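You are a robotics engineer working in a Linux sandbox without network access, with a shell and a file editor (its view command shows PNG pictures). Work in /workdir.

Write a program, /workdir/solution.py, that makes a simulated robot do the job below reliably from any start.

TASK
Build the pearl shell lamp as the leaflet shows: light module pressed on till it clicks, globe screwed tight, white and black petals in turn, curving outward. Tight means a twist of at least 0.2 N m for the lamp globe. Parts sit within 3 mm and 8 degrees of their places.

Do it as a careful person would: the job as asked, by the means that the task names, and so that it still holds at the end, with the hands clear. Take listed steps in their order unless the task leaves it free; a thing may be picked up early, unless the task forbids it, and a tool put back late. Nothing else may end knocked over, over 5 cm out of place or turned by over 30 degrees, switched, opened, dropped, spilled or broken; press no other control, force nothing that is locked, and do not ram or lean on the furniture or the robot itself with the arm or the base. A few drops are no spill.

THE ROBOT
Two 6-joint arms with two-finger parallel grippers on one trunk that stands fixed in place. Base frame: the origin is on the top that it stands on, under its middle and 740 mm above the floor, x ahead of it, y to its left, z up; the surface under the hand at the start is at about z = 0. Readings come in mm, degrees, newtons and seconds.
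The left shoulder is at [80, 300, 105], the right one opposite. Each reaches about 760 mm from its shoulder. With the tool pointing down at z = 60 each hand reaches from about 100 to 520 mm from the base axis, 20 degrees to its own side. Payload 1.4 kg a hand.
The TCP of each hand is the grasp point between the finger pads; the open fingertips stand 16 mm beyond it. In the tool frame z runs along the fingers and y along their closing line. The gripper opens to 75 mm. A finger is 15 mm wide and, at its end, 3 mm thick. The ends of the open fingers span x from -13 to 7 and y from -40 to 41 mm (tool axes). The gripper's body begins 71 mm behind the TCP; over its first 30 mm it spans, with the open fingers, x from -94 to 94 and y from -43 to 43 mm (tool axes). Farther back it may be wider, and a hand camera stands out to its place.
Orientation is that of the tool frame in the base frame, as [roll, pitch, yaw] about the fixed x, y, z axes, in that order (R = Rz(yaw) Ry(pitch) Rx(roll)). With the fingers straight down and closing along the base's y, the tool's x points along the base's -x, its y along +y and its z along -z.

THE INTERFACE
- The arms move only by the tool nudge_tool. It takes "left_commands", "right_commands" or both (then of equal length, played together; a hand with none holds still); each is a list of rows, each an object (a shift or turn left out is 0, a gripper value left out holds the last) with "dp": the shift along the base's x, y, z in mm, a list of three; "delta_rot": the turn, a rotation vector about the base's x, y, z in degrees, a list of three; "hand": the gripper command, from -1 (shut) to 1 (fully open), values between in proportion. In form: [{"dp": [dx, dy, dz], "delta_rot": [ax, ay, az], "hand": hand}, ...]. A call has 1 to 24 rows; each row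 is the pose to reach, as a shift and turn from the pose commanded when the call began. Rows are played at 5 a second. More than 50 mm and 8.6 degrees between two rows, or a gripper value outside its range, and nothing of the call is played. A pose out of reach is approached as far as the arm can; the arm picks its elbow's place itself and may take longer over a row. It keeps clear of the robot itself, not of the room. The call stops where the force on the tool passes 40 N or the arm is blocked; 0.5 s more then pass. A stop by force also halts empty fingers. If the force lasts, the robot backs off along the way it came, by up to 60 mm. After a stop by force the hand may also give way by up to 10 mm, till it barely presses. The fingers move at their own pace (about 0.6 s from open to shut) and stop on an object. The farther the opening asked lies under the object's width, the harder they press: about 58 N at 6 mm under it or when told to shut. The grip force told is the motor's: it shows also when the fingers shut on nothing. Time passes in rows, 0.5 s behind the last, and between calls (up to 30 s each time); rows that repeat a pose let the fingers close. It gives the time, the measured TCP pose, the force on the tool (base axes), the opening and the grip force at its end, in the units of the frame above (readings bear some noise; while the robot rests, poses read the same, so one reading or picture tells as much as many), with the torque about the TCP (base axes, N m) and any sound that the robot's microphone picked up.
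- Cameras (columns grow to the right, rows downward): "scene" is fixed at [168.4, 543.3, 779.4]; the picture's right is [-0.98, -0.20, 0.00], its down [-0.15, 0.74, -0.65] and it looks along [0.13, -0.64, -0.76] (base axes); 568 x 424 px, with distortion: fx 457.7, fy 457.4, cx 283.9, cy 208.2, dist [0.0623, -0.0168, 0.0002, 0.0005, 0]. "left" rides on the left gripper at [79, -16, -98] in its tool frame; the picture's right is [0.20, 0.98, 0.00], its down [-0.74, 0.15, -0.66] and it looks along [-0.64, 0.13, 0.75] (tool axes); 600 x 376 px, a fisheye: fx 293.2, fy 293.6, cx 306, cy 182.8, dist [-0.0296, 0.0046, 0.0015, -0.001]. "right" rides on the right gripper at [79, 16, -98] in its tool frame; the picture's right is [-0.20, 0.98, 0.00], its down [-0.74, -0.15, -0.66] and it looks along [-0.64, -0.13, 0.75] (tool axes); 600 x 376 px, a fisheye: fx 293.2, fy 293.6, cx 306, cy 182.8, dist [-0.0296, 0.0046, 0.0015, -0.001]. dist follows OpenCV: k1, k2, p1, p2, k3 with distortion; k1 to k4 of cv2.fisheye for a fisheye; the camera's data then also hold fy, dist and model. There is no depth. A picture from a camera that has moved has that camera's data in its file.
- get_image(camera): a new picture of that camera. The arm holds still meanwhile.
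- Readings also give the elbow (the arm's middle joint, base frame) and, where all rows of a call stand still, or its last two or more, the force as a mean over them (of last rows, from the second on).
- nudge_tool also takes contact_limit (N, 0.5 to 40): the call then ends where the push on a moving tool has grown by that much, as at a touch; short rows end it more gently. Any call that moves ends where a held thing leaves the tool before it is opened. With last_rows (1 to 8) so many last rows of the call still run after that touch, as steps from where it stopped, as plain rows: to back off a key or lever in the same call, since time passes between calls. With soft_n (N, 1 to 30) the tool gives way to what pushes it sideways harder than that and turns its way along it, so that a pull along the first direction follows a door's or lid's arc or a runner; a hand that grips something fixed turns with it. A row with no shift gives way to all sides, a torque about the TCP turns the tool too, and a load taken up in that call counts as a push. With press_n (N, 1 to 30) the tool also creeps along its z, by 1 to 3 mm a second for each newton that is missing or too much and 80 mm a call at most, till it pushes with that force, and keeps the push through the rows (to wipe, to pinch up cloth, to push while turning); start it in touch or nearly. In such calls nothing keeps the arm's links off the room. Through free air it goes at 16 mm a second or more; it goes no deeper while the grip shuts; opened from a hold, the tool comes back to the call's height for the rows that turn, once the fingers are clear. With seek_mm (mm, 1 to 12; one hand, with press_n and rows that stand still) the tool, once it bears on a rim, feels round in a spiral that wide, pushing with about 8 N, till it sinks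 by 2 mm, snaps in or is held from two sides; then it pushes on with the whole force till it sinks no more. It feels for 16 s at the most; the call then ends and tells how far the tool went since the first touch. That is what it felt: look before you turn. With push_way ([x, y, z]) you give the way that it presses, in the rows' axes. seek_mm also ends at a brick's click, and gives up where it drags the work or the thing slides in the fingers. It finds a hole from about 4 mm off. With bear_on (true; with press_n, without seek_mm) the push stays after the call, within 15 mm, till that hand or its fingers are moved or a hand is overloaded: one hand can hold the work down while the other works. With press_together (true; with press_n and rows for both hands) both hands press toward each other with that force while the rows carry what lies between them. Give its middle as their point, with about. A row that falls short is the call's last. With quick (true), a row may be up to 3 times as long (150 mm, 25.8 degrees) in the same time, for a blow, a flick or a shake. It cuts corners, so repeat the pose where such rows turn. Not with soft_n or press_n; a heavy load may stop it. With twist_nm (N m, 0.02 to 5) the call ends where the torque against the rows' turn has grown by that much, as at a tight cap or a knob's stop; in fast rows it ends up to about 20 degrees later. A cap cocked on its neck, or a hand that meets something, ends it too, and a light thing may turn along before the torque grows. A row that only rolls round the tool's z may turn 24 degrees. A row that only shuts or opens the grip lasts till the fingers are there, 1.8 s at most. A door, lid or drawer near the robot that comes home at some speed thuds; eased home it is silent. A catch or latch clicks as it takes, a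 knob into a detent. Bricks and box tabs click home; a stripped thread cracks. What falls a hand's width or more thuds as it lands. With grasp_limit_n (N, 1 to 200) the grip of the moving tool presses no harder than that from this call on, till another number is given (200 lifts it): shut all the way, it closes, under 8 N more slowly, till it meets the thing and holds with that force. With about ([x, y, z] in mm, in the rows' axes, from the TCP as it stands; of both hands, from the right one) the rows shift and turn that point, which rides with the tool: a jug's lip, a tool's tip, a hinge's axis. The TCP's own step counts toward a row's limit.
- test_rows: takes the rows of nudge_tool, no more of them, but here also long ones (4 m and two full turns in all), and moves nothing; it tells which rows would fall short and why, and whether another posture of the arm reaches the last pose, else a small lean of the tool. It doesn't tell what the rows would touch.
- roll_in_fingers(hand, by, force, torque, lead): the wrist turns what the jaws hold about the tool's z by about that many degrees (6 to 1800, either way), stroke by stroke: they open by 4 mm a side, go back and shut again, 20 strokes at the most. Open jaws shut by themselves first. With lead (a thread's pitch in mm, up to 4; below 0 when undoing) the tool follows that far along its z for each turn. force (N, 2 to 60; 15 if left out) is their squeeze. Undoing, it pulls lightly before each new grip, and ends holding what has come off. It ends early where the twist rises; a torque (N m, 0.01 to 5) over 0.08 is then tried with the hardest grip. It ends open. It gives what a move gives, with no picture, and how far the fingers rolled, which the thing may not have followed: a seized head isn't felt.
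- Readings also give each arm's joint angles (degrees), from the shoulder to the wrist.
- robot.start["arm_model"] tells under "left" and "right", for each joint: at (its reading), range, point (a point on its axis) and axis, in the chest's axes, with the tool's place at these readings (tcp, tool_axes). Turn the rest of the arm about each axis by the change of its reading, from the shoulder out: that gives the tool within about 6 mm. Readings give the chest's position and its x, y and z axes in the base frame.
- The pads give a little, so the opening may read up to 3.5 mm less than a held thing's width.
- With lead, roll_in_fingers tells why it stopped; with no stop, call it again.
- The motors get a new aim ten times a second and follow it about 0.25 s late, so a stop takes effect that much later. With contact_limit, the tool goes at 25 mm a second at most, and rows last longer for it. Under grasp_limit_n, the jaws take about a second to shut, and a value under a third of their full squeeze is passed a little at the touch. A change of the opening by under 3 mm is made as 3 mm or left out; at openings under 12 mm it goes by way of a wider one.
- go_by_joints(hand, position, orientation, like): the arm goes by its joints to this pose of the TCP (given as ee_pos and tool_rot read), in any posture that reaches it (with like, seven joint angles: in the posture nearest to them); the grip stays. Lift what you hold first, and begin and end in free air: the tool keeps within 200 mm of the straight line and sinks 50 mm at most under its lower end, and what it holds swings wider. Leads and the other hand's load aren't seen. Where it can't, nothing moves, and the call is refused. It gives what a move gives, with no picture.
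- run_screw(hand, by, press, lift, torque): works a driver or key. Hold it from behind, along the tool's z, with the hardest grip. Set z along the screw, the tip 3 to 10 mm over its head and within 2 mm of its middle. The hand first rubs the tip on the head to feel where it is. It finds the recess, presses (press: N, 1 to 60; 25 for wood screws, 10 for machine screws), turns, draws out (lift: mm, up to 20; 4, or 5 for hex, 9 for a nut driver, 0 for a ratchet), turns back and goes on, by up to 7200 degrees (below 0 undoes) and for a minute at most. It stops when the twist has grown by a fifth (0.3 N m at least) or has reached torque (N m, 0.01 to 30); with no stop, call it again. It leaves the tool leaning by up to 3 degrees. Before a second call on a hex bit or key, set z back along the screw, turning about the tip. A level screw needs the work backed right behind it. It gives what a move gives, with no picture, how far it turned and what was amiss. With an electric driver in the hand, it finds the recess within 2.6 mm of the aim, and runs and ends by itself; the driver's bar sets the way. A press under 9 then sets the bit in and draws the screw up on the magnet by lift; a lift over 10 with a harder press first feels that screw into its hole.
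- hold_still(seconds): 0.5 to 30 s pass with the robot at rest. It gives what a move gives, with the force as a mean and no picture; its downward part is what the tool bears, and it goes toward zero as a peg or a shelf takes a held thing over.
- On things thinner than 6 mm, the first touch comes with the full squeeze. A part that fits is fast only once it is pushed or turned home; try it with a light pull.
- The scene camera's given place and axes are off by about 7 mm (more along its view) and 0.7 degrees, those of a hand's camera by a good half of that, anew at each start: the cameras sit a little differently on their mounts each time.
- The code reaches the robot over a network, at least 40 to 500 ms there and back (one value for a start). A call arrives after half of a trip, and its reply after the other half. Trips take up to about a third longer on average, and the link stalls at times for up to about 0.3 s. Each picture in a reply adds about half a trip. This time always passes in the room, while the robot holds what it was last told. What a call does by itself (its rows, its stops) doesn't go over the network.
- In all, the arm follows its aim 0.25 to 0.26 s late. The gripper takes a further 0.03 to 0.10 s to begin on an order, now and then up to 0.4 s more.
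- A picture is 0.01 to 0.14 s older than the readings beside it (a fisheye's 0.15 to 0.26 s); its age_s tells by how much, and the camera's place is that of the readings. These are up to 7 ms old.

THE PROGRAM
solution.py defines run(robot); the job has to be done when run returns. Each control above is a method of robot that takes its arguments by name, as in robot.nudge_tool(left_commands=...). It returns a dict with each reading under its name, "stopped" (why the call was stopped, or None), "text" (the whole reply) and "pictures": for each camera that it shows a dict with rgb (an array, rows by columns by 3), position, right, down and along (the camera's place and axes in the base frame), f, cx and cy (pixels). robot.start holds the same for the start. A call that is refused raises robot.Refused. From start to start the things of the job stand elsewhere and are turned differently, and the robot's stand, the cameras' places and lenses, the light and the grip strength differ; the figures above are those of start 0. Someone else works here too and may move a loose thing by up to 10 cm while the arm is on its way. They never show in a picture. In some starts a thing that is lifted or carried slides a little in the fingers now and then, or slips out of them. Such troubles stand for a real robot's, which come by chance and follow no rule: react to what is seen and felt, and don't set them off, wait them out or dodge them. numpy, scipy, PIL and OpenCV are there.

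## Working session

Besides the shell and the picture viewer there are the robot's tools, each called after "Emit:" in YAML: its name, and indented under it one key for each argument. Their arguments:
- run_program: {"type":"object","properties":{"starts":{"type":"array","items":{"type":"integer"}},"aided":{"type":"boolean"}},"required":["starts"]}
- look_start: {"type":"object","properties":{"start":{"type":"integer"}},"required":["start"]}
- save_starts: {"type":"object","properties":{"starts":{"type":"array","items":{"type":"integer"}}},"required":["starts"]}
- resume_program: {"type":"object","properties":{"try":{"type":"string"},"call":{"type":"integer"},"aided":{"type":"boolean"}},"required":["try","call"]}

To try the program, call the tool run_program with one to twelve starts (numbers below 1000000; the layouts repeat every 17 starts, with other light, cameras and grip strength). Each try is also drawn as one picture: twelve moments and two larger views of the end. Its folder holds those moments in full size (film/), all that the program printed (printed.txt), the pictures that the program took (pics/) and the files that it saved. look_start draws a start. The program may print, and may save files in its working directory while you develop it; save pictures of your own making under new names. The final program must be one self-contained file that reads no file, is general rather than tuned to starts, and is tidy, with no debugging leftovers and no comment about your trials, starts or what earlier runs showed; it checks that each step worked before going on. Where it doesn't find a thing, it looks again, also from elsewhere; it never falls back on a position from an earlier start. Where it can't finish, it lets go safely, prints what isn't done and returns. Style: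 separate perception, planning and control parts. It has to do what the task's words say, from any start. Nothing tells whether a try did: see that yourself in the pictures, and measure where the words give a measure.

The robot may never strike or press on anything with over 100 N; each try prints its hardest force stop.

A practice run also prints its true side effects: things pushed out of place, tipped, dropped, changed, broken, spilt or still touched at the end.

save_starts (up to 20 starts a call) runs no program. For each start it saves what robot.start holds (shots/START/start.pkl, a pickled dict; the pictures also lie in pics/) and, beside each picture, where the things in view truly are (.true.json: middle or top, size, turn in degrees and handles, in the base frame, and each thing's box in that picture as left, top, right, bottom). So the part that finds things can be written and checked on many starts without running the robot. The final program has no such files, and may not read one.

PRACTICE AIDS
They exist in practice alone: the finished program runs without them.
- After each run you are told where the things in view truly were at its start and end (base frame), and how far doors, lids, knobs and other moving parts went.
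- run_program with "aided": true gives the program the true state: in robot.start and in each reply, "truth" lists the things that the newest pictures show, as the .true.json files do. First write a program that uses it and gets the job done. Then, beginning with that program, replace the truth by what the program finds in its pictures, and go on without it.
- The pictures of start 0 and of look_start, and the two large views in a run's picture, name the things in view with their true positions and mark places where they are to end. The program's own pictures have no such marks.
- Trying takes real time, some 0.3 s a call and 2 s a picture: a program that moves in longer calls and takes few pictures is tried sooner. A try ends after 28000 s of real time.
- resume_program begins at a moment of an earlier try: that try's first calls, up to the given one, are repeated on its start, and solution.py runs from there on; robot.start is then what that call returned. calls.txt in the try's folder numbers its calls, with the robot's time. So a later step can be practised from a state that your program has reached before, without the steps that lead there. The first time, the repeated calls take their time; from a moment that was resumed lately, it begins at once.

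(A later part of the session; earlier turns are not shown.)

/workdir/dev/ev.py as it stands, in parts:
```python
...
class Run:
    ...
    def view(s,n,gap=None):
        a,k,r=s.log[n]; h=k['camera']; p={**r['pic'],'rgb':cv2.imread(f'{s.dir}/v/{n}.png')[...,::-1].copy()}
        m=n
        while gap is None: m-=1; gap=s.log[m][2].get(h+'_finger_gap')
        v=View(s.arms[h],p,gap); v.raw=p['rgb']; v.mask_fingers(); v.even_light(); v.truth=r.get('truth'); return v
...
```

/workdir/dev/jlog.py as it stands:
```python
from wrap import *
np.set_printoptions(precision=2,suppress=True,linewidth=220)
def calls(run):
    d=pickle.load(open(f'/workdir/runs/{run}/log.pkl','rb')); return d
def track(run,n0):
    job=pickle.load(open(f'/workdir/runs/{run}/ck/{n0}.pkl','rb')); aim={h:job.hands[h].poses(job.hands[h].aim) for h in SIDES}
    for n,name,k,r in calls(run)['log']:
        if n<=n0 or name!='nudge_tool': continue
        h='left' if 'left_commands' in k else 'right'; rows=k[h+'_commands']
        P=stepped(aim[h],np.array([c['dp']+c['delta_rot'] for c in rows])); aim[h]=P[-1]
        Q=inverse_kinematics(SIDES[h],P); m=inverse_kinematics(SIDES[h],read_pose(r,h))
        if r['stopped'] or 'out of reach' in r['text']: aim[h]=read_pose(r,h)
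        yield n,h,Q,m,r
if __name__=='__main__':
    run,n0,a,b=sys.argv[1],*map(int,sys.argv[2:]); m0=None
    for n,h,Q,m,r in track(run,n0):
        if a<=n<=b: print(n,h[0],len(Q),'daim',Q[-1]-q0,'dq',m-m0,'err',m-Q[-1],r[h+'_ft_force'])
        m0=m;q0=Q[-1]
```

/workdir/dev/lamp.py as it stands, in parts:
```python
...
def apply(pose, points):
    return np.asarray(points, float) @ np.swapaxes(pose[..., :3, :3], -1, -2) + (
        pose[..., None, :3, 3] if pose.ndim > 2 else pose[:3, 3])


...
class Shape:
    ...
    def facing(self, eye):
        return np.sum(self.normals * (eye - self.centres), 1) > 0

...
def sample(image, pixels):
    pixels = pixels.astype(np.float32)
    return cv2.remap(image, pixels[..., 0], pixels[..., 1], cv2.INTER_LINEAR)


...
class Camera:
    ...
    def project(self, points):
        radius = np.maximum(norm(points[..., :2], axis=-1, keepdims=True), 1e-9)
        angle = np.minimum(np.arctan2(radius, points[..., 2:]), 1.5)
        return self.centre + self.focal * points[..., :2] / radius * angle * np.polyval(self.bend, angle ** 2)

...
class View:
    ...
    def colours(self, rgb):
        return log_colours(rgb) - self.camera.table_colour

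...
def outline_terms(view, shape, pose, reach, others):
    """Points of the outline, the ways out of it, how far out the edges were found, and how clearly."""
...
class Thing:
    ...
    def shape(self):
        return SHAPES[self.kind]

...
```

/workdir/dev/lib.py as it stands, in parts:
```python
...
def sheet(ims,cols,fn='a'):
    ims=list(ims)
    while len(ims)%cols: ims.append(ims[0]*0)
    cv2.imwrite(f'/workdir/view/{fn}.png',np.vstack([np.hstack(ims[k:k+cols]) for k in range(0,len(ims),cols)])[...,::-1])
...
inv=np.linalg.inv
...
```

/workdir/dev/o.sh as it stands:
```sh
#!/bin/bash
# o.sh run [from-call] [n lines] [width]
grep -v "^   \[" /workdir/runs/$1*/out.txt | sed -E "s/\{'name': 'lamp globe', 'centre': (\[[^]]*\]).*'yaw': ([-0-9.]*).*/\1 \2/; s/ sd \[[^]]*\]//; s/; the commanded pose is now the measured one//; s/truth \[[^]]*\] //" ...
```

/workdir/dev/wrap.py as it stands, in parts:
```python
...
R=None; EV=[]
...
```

```bash
cd /workdir; dev/o.sh 045_start139 399 34 330 | grep -v "load own True 1 seen 0.5"; echo; dev/o.sh 045_start138 190 60 300 | grep -v stroke | head -44
```

```text
[399 803s]   gap 3.4 slip [-0.1 0. -0.3 -0. -0.1 0. ]
[403 808s]   load other True 1 seen 0.72 q 0.99 step [ 1. -0.1 0. -0.1 -0.8 0.4] tilt 92 err [0. 0.7 4. ] dtilt 2.4
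[404 808s]   load own True 8 seen 0.64 q 0.66 step [ 3.1 -5.3 0.6 -5.3 0.1 -1.5] tilt 92 err [ 2.3 -3. 4.4] dtilt -2.1
[405 811s] FIT right cost 1.2 [410.6 -68.8 26. ] down 37.4
[405 811s]   vantage [ -2.1 -29.9 8.9]
[410 820s]   load own True 8 seen 0.59 q 0.68 step [-0.2 -0.5 -1.2 -0.7 -3.7 1.8] tilt 20 err [4.5 0.4 0.6] dtilt -1.3
[410 820s]   lamp True slots 3 seen 0.41 m 0.90 tilt 0 err [ 0.4 1.8 -0.5] dtilt 0.5
[412 822s]   hoverpic tilt 19 err [5.1 1. 0. ] dtilt -1.0
[427 850s]   insert -0.7 [6.5 1.8 4.8] [6.3 2.3 4.9] [1.8 2.3 8.4] [4.3 2. 1.3] [4.4 0.1 1.7] [ 3.7 -0.8 1.3] [ 2.1 -3.1 1.9] [ 1.7 -3.4 1.4] [-1.2 -3.6 1.5] [-1.5 -3.9 1.8] [-1.9 -4. 1.9] [-27.4 -10.4 8.4] [-24.5 -7. 3.6] [-23.8 -8.4 1.5] [-23.6 -8.9 0.7] [2.5, -2.3, 10.2]
Trying again: the white petal has not gone in well.
[429 853s] FIT right cost 2.3 [410.4 -65.3 26. ] down 40.1
[429 853s]   vantage [ -1.5 -29.6 7.9]
[433 856s]   load own True 8 seen 0.60 q 0.73 step [-2. -0.3 -3.2 0.1 -2.1 0.5] tilt 19 err [ 7.7 0.9 -2.2] dtilt -1.1
[433 856s]   lamp True slots 3 seen 0.38 m 0.91 tilt 0 err [ 1.4 0.6 -0.2] dtilt 0.3
[435 858s]   hoverpic tilt 19 err [ 8. 1.8 -3.4] dtilt -0.8
[445 878s]   insert 2.3 [5.1 2.6 6.4] [4.8 3.4 6.3] [4.9 3.4 6.3] [3.1 2.7 0.8] [ 4.9 -3.7 -1.5] [ 5.1 -4.7 -2.2] [ 4.5 -5. -2.6] [ 3.7 -4.7 -2.3] [ 3.5 -4.5 -1.6] [ 3.7 -4.4 -2.3] [-1.9, -3.5, 9.5]
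Trying again: the white petal has not gone in well.
[447 881s] FIT right cost 3.7 [411.4 -66.7 26. ] down 42.
[447 881s]   vantage [ -1.1 -29.3 7.2]
[451 884s]   load own True 1 seen 0.69 q 0.71 step [-0.9 -0.1 -1.8 0.1 -2. 0.4] tilt 19 err [10.7 2.3 -5.3] dtilt -1.1
[451 884s]   lamp True slots 3 seen 0.36 m 0.92 tilt 0 err [ 1.8 0.7 -1. ] dtilt 0.5
[453 887s]   hoverpic tilt 19 err [10.7 3.8 -5.3] dtilt -1.0
[464 907s]   insert 2.7 [6.1 2.8 6. ] [4.7 2.4 6.2] [3.5 2.5 6.1] [ 3.9 2.2 -1.2] [ 5.2 -1.6 -2.3] [ 5. -2. -3.2] [ 4.8 -2.5 -3.1] [ -6.1 -10.3 -1.4] [-18.2 -17.9 0.7] [-15.2 -18.3 -2.3] [-15.5 -19.2 -2.7] [1.9, -1.3, 9.4]
Trying again: the white petal has not gone in well.
[466 911s] FIT right cost 4.5 [411.9 -66.4 26. ] down 43.8
[466 911s]   vantage [ -0.6 -29.1 6.6]
[470 915s]   load own True 1 seen 0.69 q 0.73 step [-0.1 0.1 -0.2 0. -0.1 -0.1] tilt 19 err [10.3 3.4 -5.2] dtilt -1.9
[470 915s]   lamp True slots 3 seen 0.36 m 0.92 tilt 0 err [ 1.2 1.3 -0.6] dtilt 0.3
[472 917s]   hoverpic tilt 19 err [11.2 3. -5. ] dtilt -1.8
[481 934s]   insert 3.1 [6.4 2.2 6.1] [4.7 3.1 6.3] [4.6 2.9 6.3] [ 3.4 2.7 -0.1] [ 5.9 -5.8 -2.8] [ 5.9 -6.9 -3.4] [ 5.5 -7.6 -3.9] [ 4.5 -7.1 -2.7] [ 4.2 -7.7 -3.1] [0.0, -3.6, 9.8]
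Trying again: the white petal has not gone in well.
[483 937s] FIT right cost 6.1 [411.2 -65.9 26. ] down 43.9
[483 937s]   vantage [ -0.6 -29.1 6.6]
[487 941s]   load own True 1 seen 0.68 q 0.75 step [ 0.4 -0. -0.3 -0. -0.7 0.3] tilt 19 err [10.4 3.2 -4.8] dtilt -1.5

[229 445s]   lamp True slots 4 seen 0.52 m 0.90 tilt 0 err [-2.7 -1.7 0.8] dtilt 0.2
[229 445s]   fitted globe [ 1.1 0.3 -0.9 -0.1 -1.8 -0.1] seen 1.00 m 0.90 tilt 0 err [-1.9 -2.4 0. ] dtilt 0.0
[229 445s]   tight True
[229 445s] PICK white petal right cost 7.7 w 15.0 open 34.0 gc 0.8 at [156.7 103.2 11.5] down 3.7
[235 462s]   take tilt 108 err [-2.7 -2. 0.6] dtilt 0.3
[238 468s]   gap 15.5 slip [ 0.4 0. 0.5 -0. -0.1 0. ]
[240 470s]   load own True 8 seen 0.16 q 0.57 step [-0. 0.9 1. -2.3 -0.5 0.1] tilt 106 err [-3.5 -1.4 1.7] dtilt 0.2
[240 470s] PASS cost 5.3 [305.6 -22.8 154.9]
[243 474s]   load own True 8 seen 0.16 q 0.57 step [-0. 0. 0.2 0.5 -0.1 0. ] tilt 84 err [-2.3 0.1 0. ] dtilt 0.1
[249 485s]   take tilt 84 err [-1.6 -0.6 -0.8] dtilt 0.0
[252 491s]   gap 3.6 slip [-0.6 0. 1. 0. -0.3 0. ]
[256 495s]   load other True 1 seen 0.75 q 0.84 step [ 0.9 -0.7 -0.3 -0.4 -0.7 0.5] tilt 82 err [ 0.5 -3.5 3.1] dtilt 1.9
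[257 495s]   load own False 8 seen 0.67 q 0.49 step [-0. 0. -0. 0. -0. -0.] tilt 82 err [ 0. -4.5 3.1] dtilt 2.0
[258 501s] FIT left cost 1.1 [150.1 -22.5 26. ] down 31.6
[258 501s]   vantage [-6.7 23.5 14.6]
[263 511s]   load own False 8 seen 0.63 q 0.40 step [-0. 0. -0. 0. -0. -0.] tilt 15 err [10. 4.4 8.1] dtilt 1.6
[263 511s]   lamp True slots 4 seen 0.55 m 0.86 tilt 0 err [ 1.9 -2. 3.6] dtilt 0.9
[265 513s]   hoverpic tilt 14 err [10.7 4.5 7.9] dtilt 2.1
[276 533s]   insert -1.9 [4.6 3. 7.3] [4.2 3.1 6.6] [2.4 2.8 4.6] [2.4 1.9 5. ] [1.9 1.5 4.8] [0.7 1.2 5.3] [0.2 0.7 5.3] [-8.4 -6.5 7. ] [-6.4 -3.5 3.2] [-7.3 -4.3 2. ] [-8.2 -5.1 1.9] [1.2, 8.2, 9.7]
Trying again: the white petal has not gone in well.
[278 536s] FIT left cost 2.8 [153.7 -22.3 26. ] down 31.6
[278 536s]   vantage [-6.6 23.5 14.6]
[282 540s]   load own False 8 seen 0.66 q 0.36 step [-0. 0. -0. 0. -0. -0.] tilt 15 err [9.9 3.4 7.4] dtilt 1.6
[282 540s]   lamp True slots 4 seen 0.58 m 0.88 tilt 0 err [ 1.8 -2.2 3.6] dtilt 0.9
[284 542s]   hoverpic tilt 15 err [9.4 3.5 7.6] dtilt 1.1
[297 565s]   insert -1.9 [5.2 3. 8. ] [4.8 3.5 5.9] [4.4 3.3 6. ] [2.3 2.4 4.5] [2.1 1.1 4.7] [1.6 0.6 5.1] [0.5 0.7 5.4] [0.7 0.6 5.3] [0.1 0.8 5.5] [-14.8 -6.9 8.1] [-14.1 -5.1 3.7] [-15.5 -4.8 2.3] [-16.3 -5.9 1.9] [3.2, 6.5, 10.8]
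Trying again: the white petal has not gone in well.
[299 568s] FIT left cost 4.3 [153.5 -22.5 26. ] down 31.6
[299 568s]   vantage [-6.7 23.5 14.6]
[303 572s]   load own False 8 seen 0.18 q 0.42 step [-0. 0. -0. 0. -0. -0.] tilt 15 err [9.5 4.2 8.2] dtilt 1.7
[303 572s]   lamp True slots 4 seen 0.56 m 0.90 tilt 0 err [ 1.6 -1.8 3.5] dtilt 0.8
[305 573s]   hoverpic tilt 15 err [8.8 3.6 8.3] dtilt 1.2
[315 591s]   insert -1.9 [5.7 2.5 7.8] [4.3 1.8 7. ] [4.6 2.1 7.2] [2.6 3. 4.5] [2.9 2. 4.7] [2.2 1.5 4.9] [1.4 1.2 5.1] [-8.8 -5.4 5.5] [-7.7 -4.8 2.7] [-9.2 -5.4 1.9] [3.2, 3.0, 10.6]
Trying again: the white petal has not gone in well.
[317 594s] FIT left cost 6.0 [153.2 -22.1 26. ] down 31.6
[317 594s]   vantage [-6.7 23.5 14.6]
[321 598s]   load own False 8 seen 0.66 q 0.38 step [-0. 0. -0. 0. -0. -0.] tilt 15 err [8.7 3.9 7.6] dtilt 1.2
[321 598s]   lamp True slots 4 seen 0.57 m 0.90 tilt 0 err [ 1.5 -2.1 3.4] dtilt 0.6
[323 600s]   hoverpic tilt 15 err [9.1 3. 8.1] dtilt 1.6
[334 620s]   insert -2.2 [4.9 3.6 7.7] [4.6 3.5 6.4] [3.4 1.7 7.2] [3. 1.5 4.9] [3. 0.7 5.1] [2.3 0.2 5.3] [-2. -7.1 5.7] [ -6.2 -14. 5.3] [ -8.8 -15.4 5.1] [ -7.3 -15.1 2.9] [ -8.6 -15.7 2.2] [3.5, 2.7, 11.5]
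Trying again: the white petal has not gone in well.
[336 622s] FIT left cost 7.5 [153.2 -22.4 26. ] down 31.6
[336 622s]   vantage [-6.7 23.5 14.6]
[339 625s]   load own False 8 seen 0.66 q 0.35 step [-0. 0. -0. 0. -0. -0.] tilt 15 err [9.1 3.3 7.9] dtilt 1.5
```

```bash
cd /workdir/dev; export OMP_NUM_THREADS=1; python ev.py 2 045_start139:250,256,257,270,274,340
```

```text
(no output)
```

View /workdir/view/a.png

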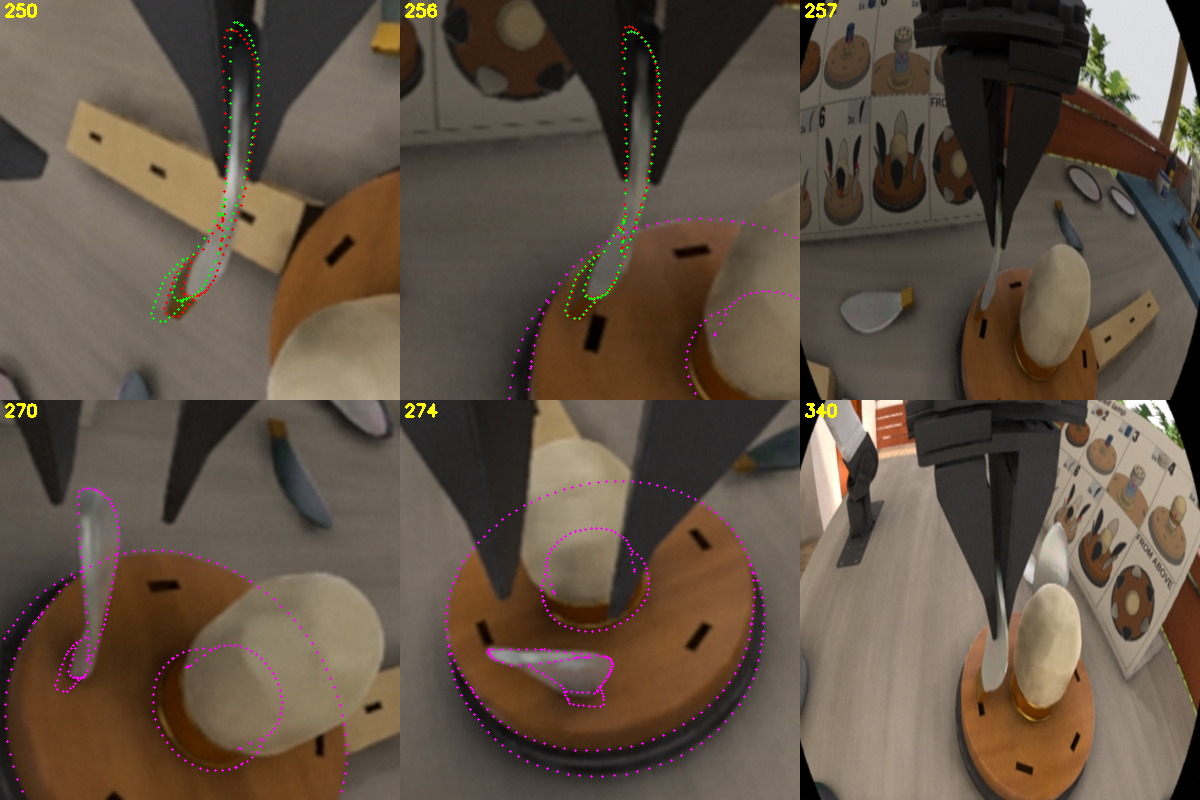

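```bash
cd /workdir/dev; export OMP_NUM_THREADS=1; python ev.py 2.5 045_start139:403,404,410,433 045_start138:256,257,263,282,339
```

```text
(no output)
```

View /workdir/view/a.png

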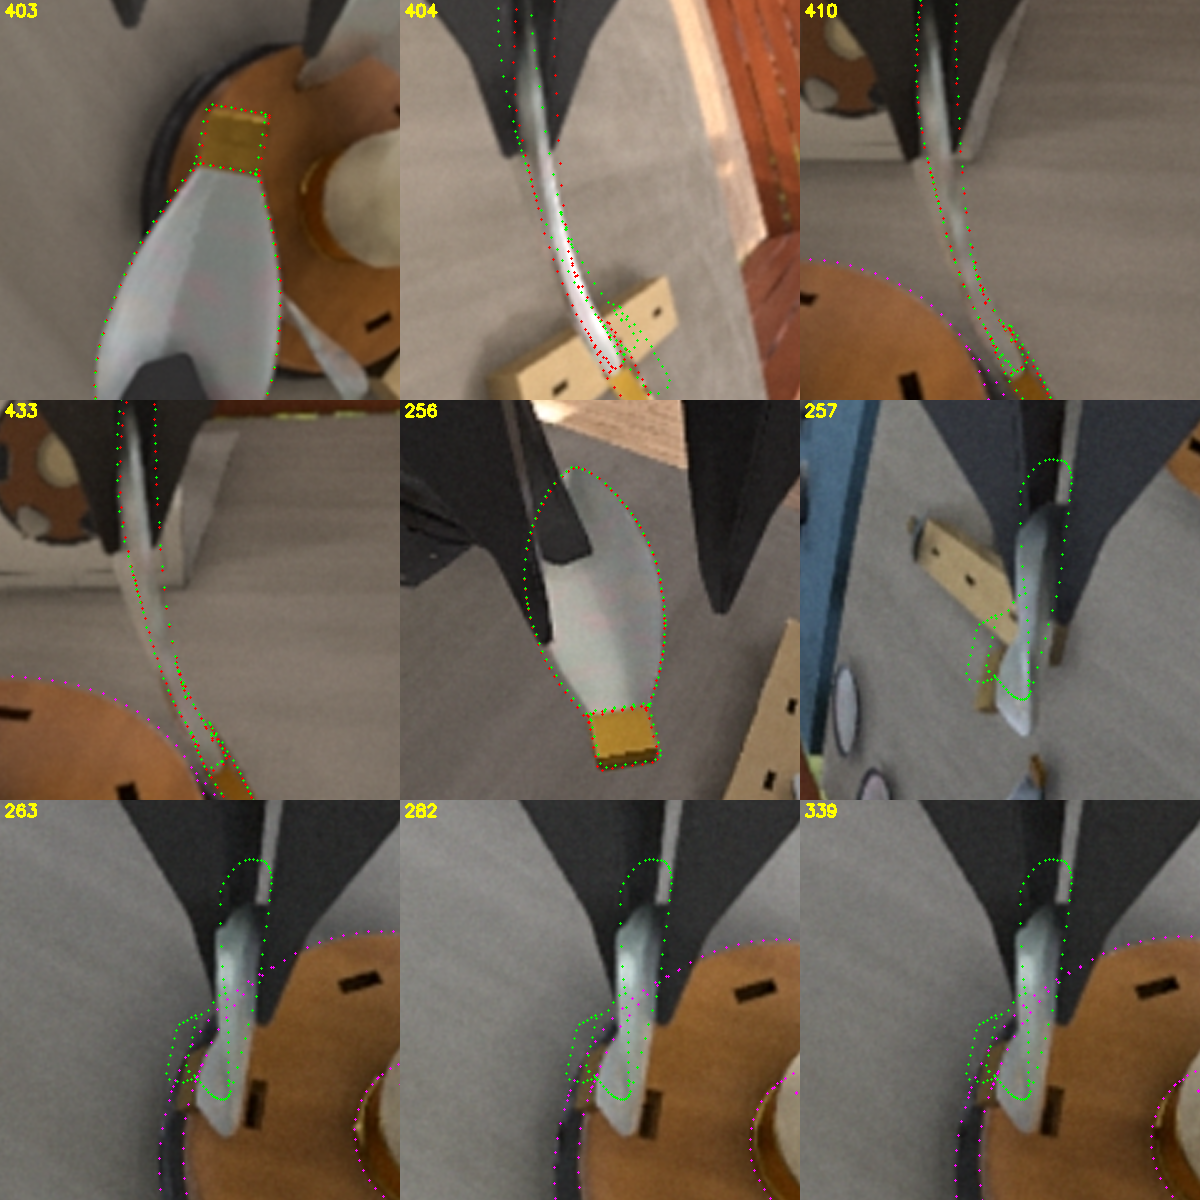

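```bash
cd /workdir
dev/o.sh 045_start142 225 32 260 | grep -v stroke; echo; dev/o.sh 045_start143 225 200 200 | grep -E "PICK|FIT|PASS|insert|Trying|fitted|search|LAY" | cut -c1-230 | head -40
```

```text
[238 498s]   lamp True slots 4 seen 0.47 m 0.81 tilt 0 err [ 1.2 -0.2 -1.8] dtilt 0.7
[238 498s]   fitted globe [ 6.3 2.7 0.1 3.2 -8. 0.6] seen 1.00 m 0.66 tilt 0 err [1.8 0.2 0. ] dtilt 0.0
[238 498s]   tight True
[238 498s] PICK white petal left cost 6.6 w 15.0 open 34.0 gc 0.0 at [273.7 51.8 11.2] down 19.
[243 520s]   take tilt 108 err [ 0.5 -1.5 2.4] dtilt -0.5
[246 527s]   gap 15.4 slip [-0.5 -0. 1. 0. -0.1 -0. ]
[248 529s]   load own True 1 seen 0.61 q 1.00 step [-0. 2. 1.7 -1. 0.3 -0. ] tilt 106 err [ 0.9 -1.3 3.4] dtilt 0.4
[248 529s] PASS cost 5.2 [327.8 92.9 129.6]
[252 538s]   load own True 1 seen 0.60 q 0.84 step [ 0. -0.2 -0.3 0.4 -0. 0. ] tilt 72 err [ 2.4 -0.8 2.3] dtilt -0.9
[258 551s]   take tilt 72 err [ 2.7 -0.2 0.9] dtilt -0.1
[261 557s]   gap 3.5 slip [-0.5 0. 0.4 0. -0. -0. ]
[265 562s]   load other True 1 seen 0.73 q 0.94 step [ 1.1 -1.2 0.1 -0.9 -0.8 0.2] tilt 70 err [3.7 1. 1.7] dtilt 1.7
[266 562s]   load own True 1 seen 0.59 q 0.76 step [-1. -3.1 0.2 -2.2 0.3 -0.2] tilt 70 err [2.3 0.8 0.1] dtilt -0.5
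[267 566s] FIT right cost 1.3 [379.2 -27.9 26. ] down 24.9
[272 576s]   load own True 8 seen 0.21 q 0.71 step [-32.1 -0.7 2.9 -2. 20.3 -8.7] tilt 16 err [ 9.3 -10.4 3.8] dtilt 14.8
[272 576s]   lamp True slots 4 seen 0.46 m 0.91 tilt 0 err [ 0.8 -1.2 -3.3] dtilt 0.8
[273 576s]   hoverpic tilt 16 err [ 9.5 -10.3 3.9] dtilt 14.8
[286 603s]   insert 2.8 [-5.1 1.6 6.4] [-3.4 0.8 7. ] [-4. 1.7 6.6] [-2.5 2.8 1.5] [-2. -0.9 1.2] [-1.7 -1.2 0.7] [-0.2 -1.6 1.1] [ 0. -2.2 0.8] [ 3.5 -4.1 0.7] [ 8.8 -7.4 0.7] [ 8.7 -7.3 -1.3] [ 9.3 -7.3 -2.5] [ 9.8 -7.9 -2.8] [1.5, -5.1, 10.4]
Trying again: the white petal has not gone in well.
Trying again: no way on for the white petal.
Trying again: no place to lay the white petal.
Not done: fitting white petal 1, fitting white petal 2, fitting white petal 3, fitting black petal 1, fitting black petal 2, fitting black petal 3
[311 644s] END cpu 46

[233 450s] PASS cost 5.3 [307.1 64.9 154. ]
[250 477s] FIT right cost 1.3 [217.9 4.1 26. ] down 39.4
[274 517s]   insert 7.9 [4. 3.1 7.4] [3.6 3.1 7.6] [5. 2.3 2.6] [ 5.3 -0.6 2.4] [ 5. -2.2 1.8] [ 4.2 -2.7 1.2] [ 3.5 -3.1 0.9] [-2.2 -3. 1.1] [-2.4 -3. 0.9] [-3. -3.7 1. ] [-3.6 -3.8 1.3] [-3.5 -3.9 1
Trying again: the white petal has not gone in well.
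[276 520s] FIT right cost 3.0 [218.9 2.7 26. ] down 35.7
Trying again: the lamp had to be looked for.
[303 548s] FIT right cost 2.5 [243.9 -16.4 26. ] down 34.2
[324 584s]   insert -0.7 [4.1 3.5 7.9] [3.8 3.3 7.3] [3.4 2.9 3.2] [3.1 1.5 3.6] [ 2.2 -3.3 3. ] [ 1.5 -3.9 3.2] [ 0.8 -4.2 3. ] [-0.5 -4. 2.8] [-0.9 -3.8 2.7] [-3.2 -3.9 2.7] [-3.5 -4. 2.6] [-5.9 -4.
Trying again: the white petal has not gone in well.
[326 587s] FIT right cost 3.6 [243.8 -16.6 26. ] down 32.6
[347 619s]   insert 6. [3.2 3.8 7.5] [3.9 2.8 2.3] [3.8 0.6 2.4] [ 3.1 -2.6 1.4] [ 1.8 -2.8 0.2] [ 1.7 -3.1 -0.2] [ 0.6 -3.5 -0. ] [ 0.4 -3.7 -0.1] [-0.3 -3.5 0.1] [-3.4 -3.4 0.1] [-3.8 -3.7 -0.3] [-4
Trying again: the white petal has not gone in well.
[349 622s] FIT right cost 5.0 [243.7 -16.2 26. ] down 34.1
Trying again: the lamp has moved.
[353 626s] FIT right cost 3.7 [259.9 -23.8 26. ] down 29.9
[371 653s]   insert -1.2 [3.4 3.4 7. ] [3.4 2.9 3.4] [3.8 1.9 3.4] [3.6 1.7 3.4] [3. 1. 3.4] [-3.4 -2.4 2.7] [-3.6 -3.4 2.7] [-4. -3.9 2.8] [-4.6 -4.3 2.7] [-5.8 -5.2 2.6] [-7. -5.1 2.5] [-4.4 -2.9 1.
Trying again: the white petal has not gone in well.
[373 656s] FIT right cost 5.6 [261.8 -35.7 26. ] down 30.1
[392 684s]   insert -0.9 [3.3 4.1 6.7] [3.3 2.5 7.4] [4.7 2.3 2.7] [4.7 0.3 3. ] [ 4.6 -0.3 2.4] [ 4.1 -1. 2.2] [ 0.6 -5. 2. ] [-0.4 -5.5 1.6] [-5.1 -5.9 1.9] [-5.6 -6.3 1.8] [-6. -6.8 2.1] [-7.9 -6.8
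Trying again: the white petal has not gone in well.
[394 687s] FIT right cost 6.9 [263.2 -35.9 26. ] down 31.
[413 717s]   insert 2.5 [3.5 2.7 7.3] [4. 2.9 0.3] [ 4. -1.5 -0.5] [ 3.5 -3. -0.7] [ 3.2 -3.3 -0.9] [ 1.1 -4.1 -0.8] [-1.6 -4.3 -0.9] [-3.5 -4.7 -0.9] [-3.5 -4.7 -0.9] [-5.6 -4.5 -1.1] [-5.9 -4.6 -1.4
Trying again: the white petal has not gone in well.
[415 720s] FIT right cost 8.2 [262.2 -35.8 26. ] down 31.4
[432 745s]   insert 0.3 [3.4 3.4 7.6] [4.5 2.8 1.5] [4.7 0.1 1.1] [ 3.9 -2.7 0.7] [ 3.5 -3.3 0.7] [ 2.9 -3.5 0.3] [-5.7 -4.3 0.7] [-5.9 -4.3 0.7] [-6.1 -4.8 0.9] [-7.3 -5.2 0.9] [-5.4 -3.4 0. ] [-5.3 
Trying again: the white petal has not gone in well.
[434 748s] FIT right cost 9.7 [262.1 -35. 26. ] down 32.3
[452 775s]   insert 0.4 [3.4 3.8 7.4] [3.8 3. 1.8] [ 3.4 -2.1 1. ] [ 3.1 -2.8 0.5] [ 2.6 -3.2 0.4] [ 1.8 -3.4 0.3] [-5.1 -4.3 0.5] [-5.3 -4. 0.8] [-5.9 -4.4 1.1] [-7. -5. 0.8] [-7.9 -5.1 0.8] [-5.9 -3
Trying again: the white petal has not gone in well.
[454 778s] FIT right cost 11.1 [262.1 -34.6 26. ] down 32.8
[473 807s]   insert 9.7 [2.5 3.1 7.6] [2.9 3.2 0.8] [2.9 1.1 0.2] [ 2.7 -1.6 -1. ] [ 1.9 -1.8 -0.9] [ 1.5 -2.4 -1.2] [-2.5 -2.8 -1.8] [-1.3 -0.9 -3.9] [-1.7 -1.5 -5.6] [-1.8 -1.8 -7.1] [-1.9 -1.9 -7.8
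Trying again: the white petal has not gone in well.
[475 810s] FIT right cost 13.2 [261.8 -34.6 26. ] down 32.4
Trying again: the lamp had to be looked for.
[502 838s] FIT right cost 7.0 [302.1 -45.3 26. ] down 32.1
[523 875s]   insert 13.3 [3.5 1.7 6.8] [2.4 2.9 0.6] [ 1.8 -0.7 -0.1] [ 1.3 -2.3 -0.5] [ 0.6 -2.6 -0.7] [ 0.1 -3.1 -0.7] [-0.8 -3.6 -0.7] [-3.8 -3.7 -1.4] [-3.8 -3.8 -1.6] [-1.6 -0.9 -5.8] [-1.5 -1. -
[527 880s]   fitted white petal False seen 0.85 m 0.43 tilt 4 err [-0.4 -0.7 1. ] dtilt -4.0
[530 883s]   fitted white petal False seen 0.76 m 0.41 tilt 4 err [-0.4 -0.7 1. ] dtilt -4.0
[533 888s]   fitted white petal False seen 0.85 m 0.46 tilt 4 err [-0.4 -0.7 1. ] dtilt -4.0
[539 902s]   fitted white petal False seen 0.89 m 0.39 tilt 4 err [-0.4 -0.7 1. ] dtilt -4.0
```

```bash
cd /workdir/dev; export OMP_NUM_THREADS=1; grep -E "FIT|lamp False" ../runs/045_start144/out.txt | head -8 | cut -c1-100;  grep -E "FIT|lamp False|left the tool|PICK" ../runs/045_start150/out.txt | head -16 | cut -c1-120; python jlog.py 045_start139 361 368 371 2>&1 | tail -8 | cut -c1-250; python ev.py 2 045_start139:366,369,382
```

```text
[52 92s] FIT left cost 1.5 [392.2 248.3 40. ] down 15.6
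[82 139s] FIT left cost 1.5 [391. 249.3 62. ] down 1.
[122 202s] FIT left cost 3.9 [391.3 248.8 58. ] down 74.8
[127 212s]   lamp False slots 1 seen 0.21 m 0.63 
[127 212s]   lamp False slots 1 seen 0.21 m 0.63 
[134 227s] FIT left cost 3.8 [391.3 247.4 58. ] down 74.8
[140 242s]   lamp False slots 1 seen 0.21 m 0.65 
[140 242s]   lamp False slots 1 seen 0.21 m 0.65 
[42 66s] PICK battery right cost 3.8 w 27.0 open 46 gc 0.5 at [213.7 132.5 20.1] down 15.
[53 104s] FIT right cost 1.6 [ 378.2 -179.1 39.9] down 16.1
[74 141s] PICK module right cost 2.9 w 35.5 open 54 gc 0.0 at [250.7 45.2 12. ] down 0.
[85 160s] FIT right cost 1.5 [ 374.7 -178.4 62. ] down 0.2
[114 212s] PICK globe left cost 7.3 w 56.5 open 75.0 gc 1.0 at [ 186.1 -214.8 29.1] down 33.2
[126 235s] FIT left cost 3.7 [ 375.3 -177.7 58. ] down 59.9
[130 243s]   lamp False slots 1 seen 0.18 m 0.92 
[130 243s]   lamp False slots 1 seen 0.18 m 0.92 
[136 257s] FIT left cost 3.8 [ 375.6 -180.3 58. ] down 59.4
[225 479s] PICK white petal right cost 9.0 w 15.0 open 34.0 gc 0.0 at [133.8 -65.6 11.9] down 19.
Trying again: the right arm stopped: stopped in row 8 (right hand): the held thing left the tool; the commanded pose is 
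[243 520s] PICK white petal right cost 9.2 w 15.0 open 34.0 gc 0.0 at [ 219.7 -106.5 11.7] down 18.6
[272 579s] FIT left cost 2.1 [ 429.3 -156.5 26. ] down 58.8
[275 584s]   lamp False slots 1 seen 0.14 m 0.85 
[275 584s]   lamp False slots 1 seen 0.14 m 0.85 
[281 599s] FIT left cost 2.0 [ 430.1 -156.1 26. ] down 60.
368 l 4 daim [-0.    0.19 -0.25  1.09  1.22 -0.17] dq [ 0.06  0.2  -0.45  0.53  0.56  0.13] err [ 0.03 -0.88  0.69 -1.31 -1.18 -0.26] [-5.2, 2.8, 2.9]
370 l 10 daim [ 1.22  3.57  1.5  -4.83  0.84  1.25] dq [-0.09  0.92  0.09 -0.51 -5.89  0.69] err [-1.29 -3.54 -0.72  3.01 -7.91 -0.82] [-2.8, 4.2, 8.0]
371 l 10 daim [ -5.07  -0.13 -18.54  26.42  12.03  61.7 ] dq [ -4.33   4.28 -18.3   24.23  19.1   60.31] err [-0.55  0.88 -0.47  0.82 -0.84 -2.2 ] [-7.3, 2.4, -2.7]
```

View /workdir/view/a.png

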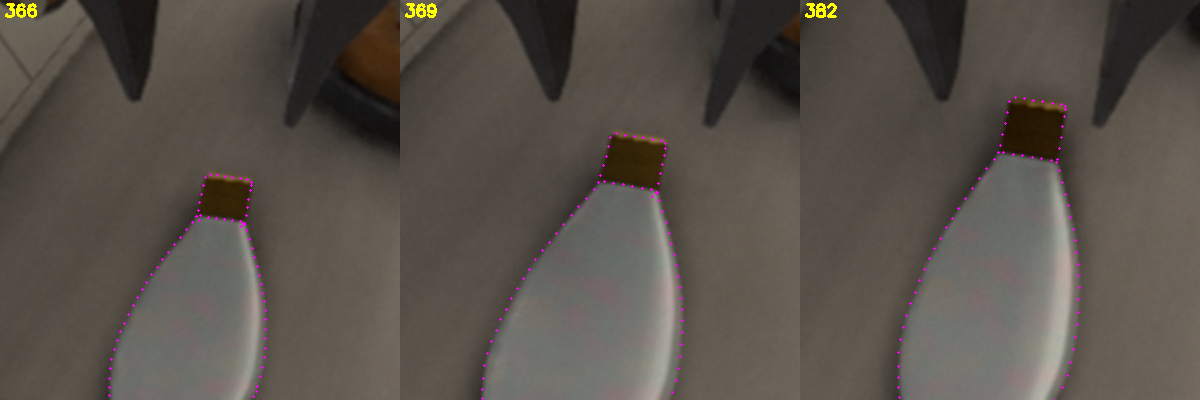

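```bash
cd /workdir/dev; export OMP_NUM_THREADS=1; cat > dots.py <<'E'
from ev import *
def dots(v,S,T,others=(),k=3,size=300):
    t=outline_terms(v,S,T,2.5,others); im=cv2.resize(v.rgb,None,fx=k,fy=k,interpolation=cv2.INTER_CUBIC)
    if t:
      for p,m,c in zip(v.camera.project(apply(T,t[0])),t[2],t[3]):
        cv2.circle(im,tuple(np.round((p+.5)*k-.5).astype(int)),2,(0,255,0) if c>.3 and abs(m)<1.5 else (255,0,0) if c<=.3 else (0,80,255),-1)
    c=v.camera.project(apply(T,S.middle))*k; x=int(np.clip(c[0]-size/2,0,im.shape[1]-size)); y=int(np.clip(c[1]-size/2,0,im.shape[0]-size))
    return np.ascontiguousarray(im[y:y+size,x:x+size][::-1,::-1])
if __name__=='__main__':
    ims=[]
    for a in sys.argv[1:]:
        run,ns=a.split(':'); R=Run(run)
        for n in map(int,ns.split(',')):
            v=R.view(n); E=[e for e in R.ev if e['n']==n and e['k']=='thing']; e=E[-1]
            ims.append(dots(v,SHAPES[e['kind']],e['after'],[(SHAPES[x['kind']],x['after']) for x in E[:1] if x is not e]))
            S=SHAPES[e['kind']]; f=S.facing(inv(e['after'])[:3,3])&(S.materials!=BRASS); c=v.colours(sample(v.rgb,v.camera.project(apply(e['after'],S.centres[f]))[None])[0]); print(n,np.percentile(c,[20,50,80],axis=0).T.ravel())
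    os.remove('/workdir/view/a.png'); lib.sheet(ims,4)
E
python dots.py 045_start139:270,274,278,283 045_start143:527,530,533,539
```

```text
270 [ 0.    0.08  0.13 -0.07  0.02  0.08 -0.07 -0.02  0.04]
274 [ 0.02  0.23  0.34 -0.06  0.01  0.07 -0.01  0.02  0.05]
278 [-0.72 -0.03  0.32 -0.05 -0.01 -0.   -0.02  0.    0.05]
283 [-0.54 -0.19  0.14 -0.04 -0.    0.07 -0.04  0.02  0.04]
527 [-0.31  0.05  0.15 -0.06  0.    0.16 -0.16  0.01  0.05]
530 [-0.23  0.06  0.15 -0.06 -0.01  0.05 -0.03  0.01  0.04]
533 [-0.25  0.01  0.22 -0.07  0.02  0.09 -0.04  0.    0.05]
539 [-0.14 -0.01  0.11 -0.1   0.06  0.16 -0.14 -0.04  0.08]
```

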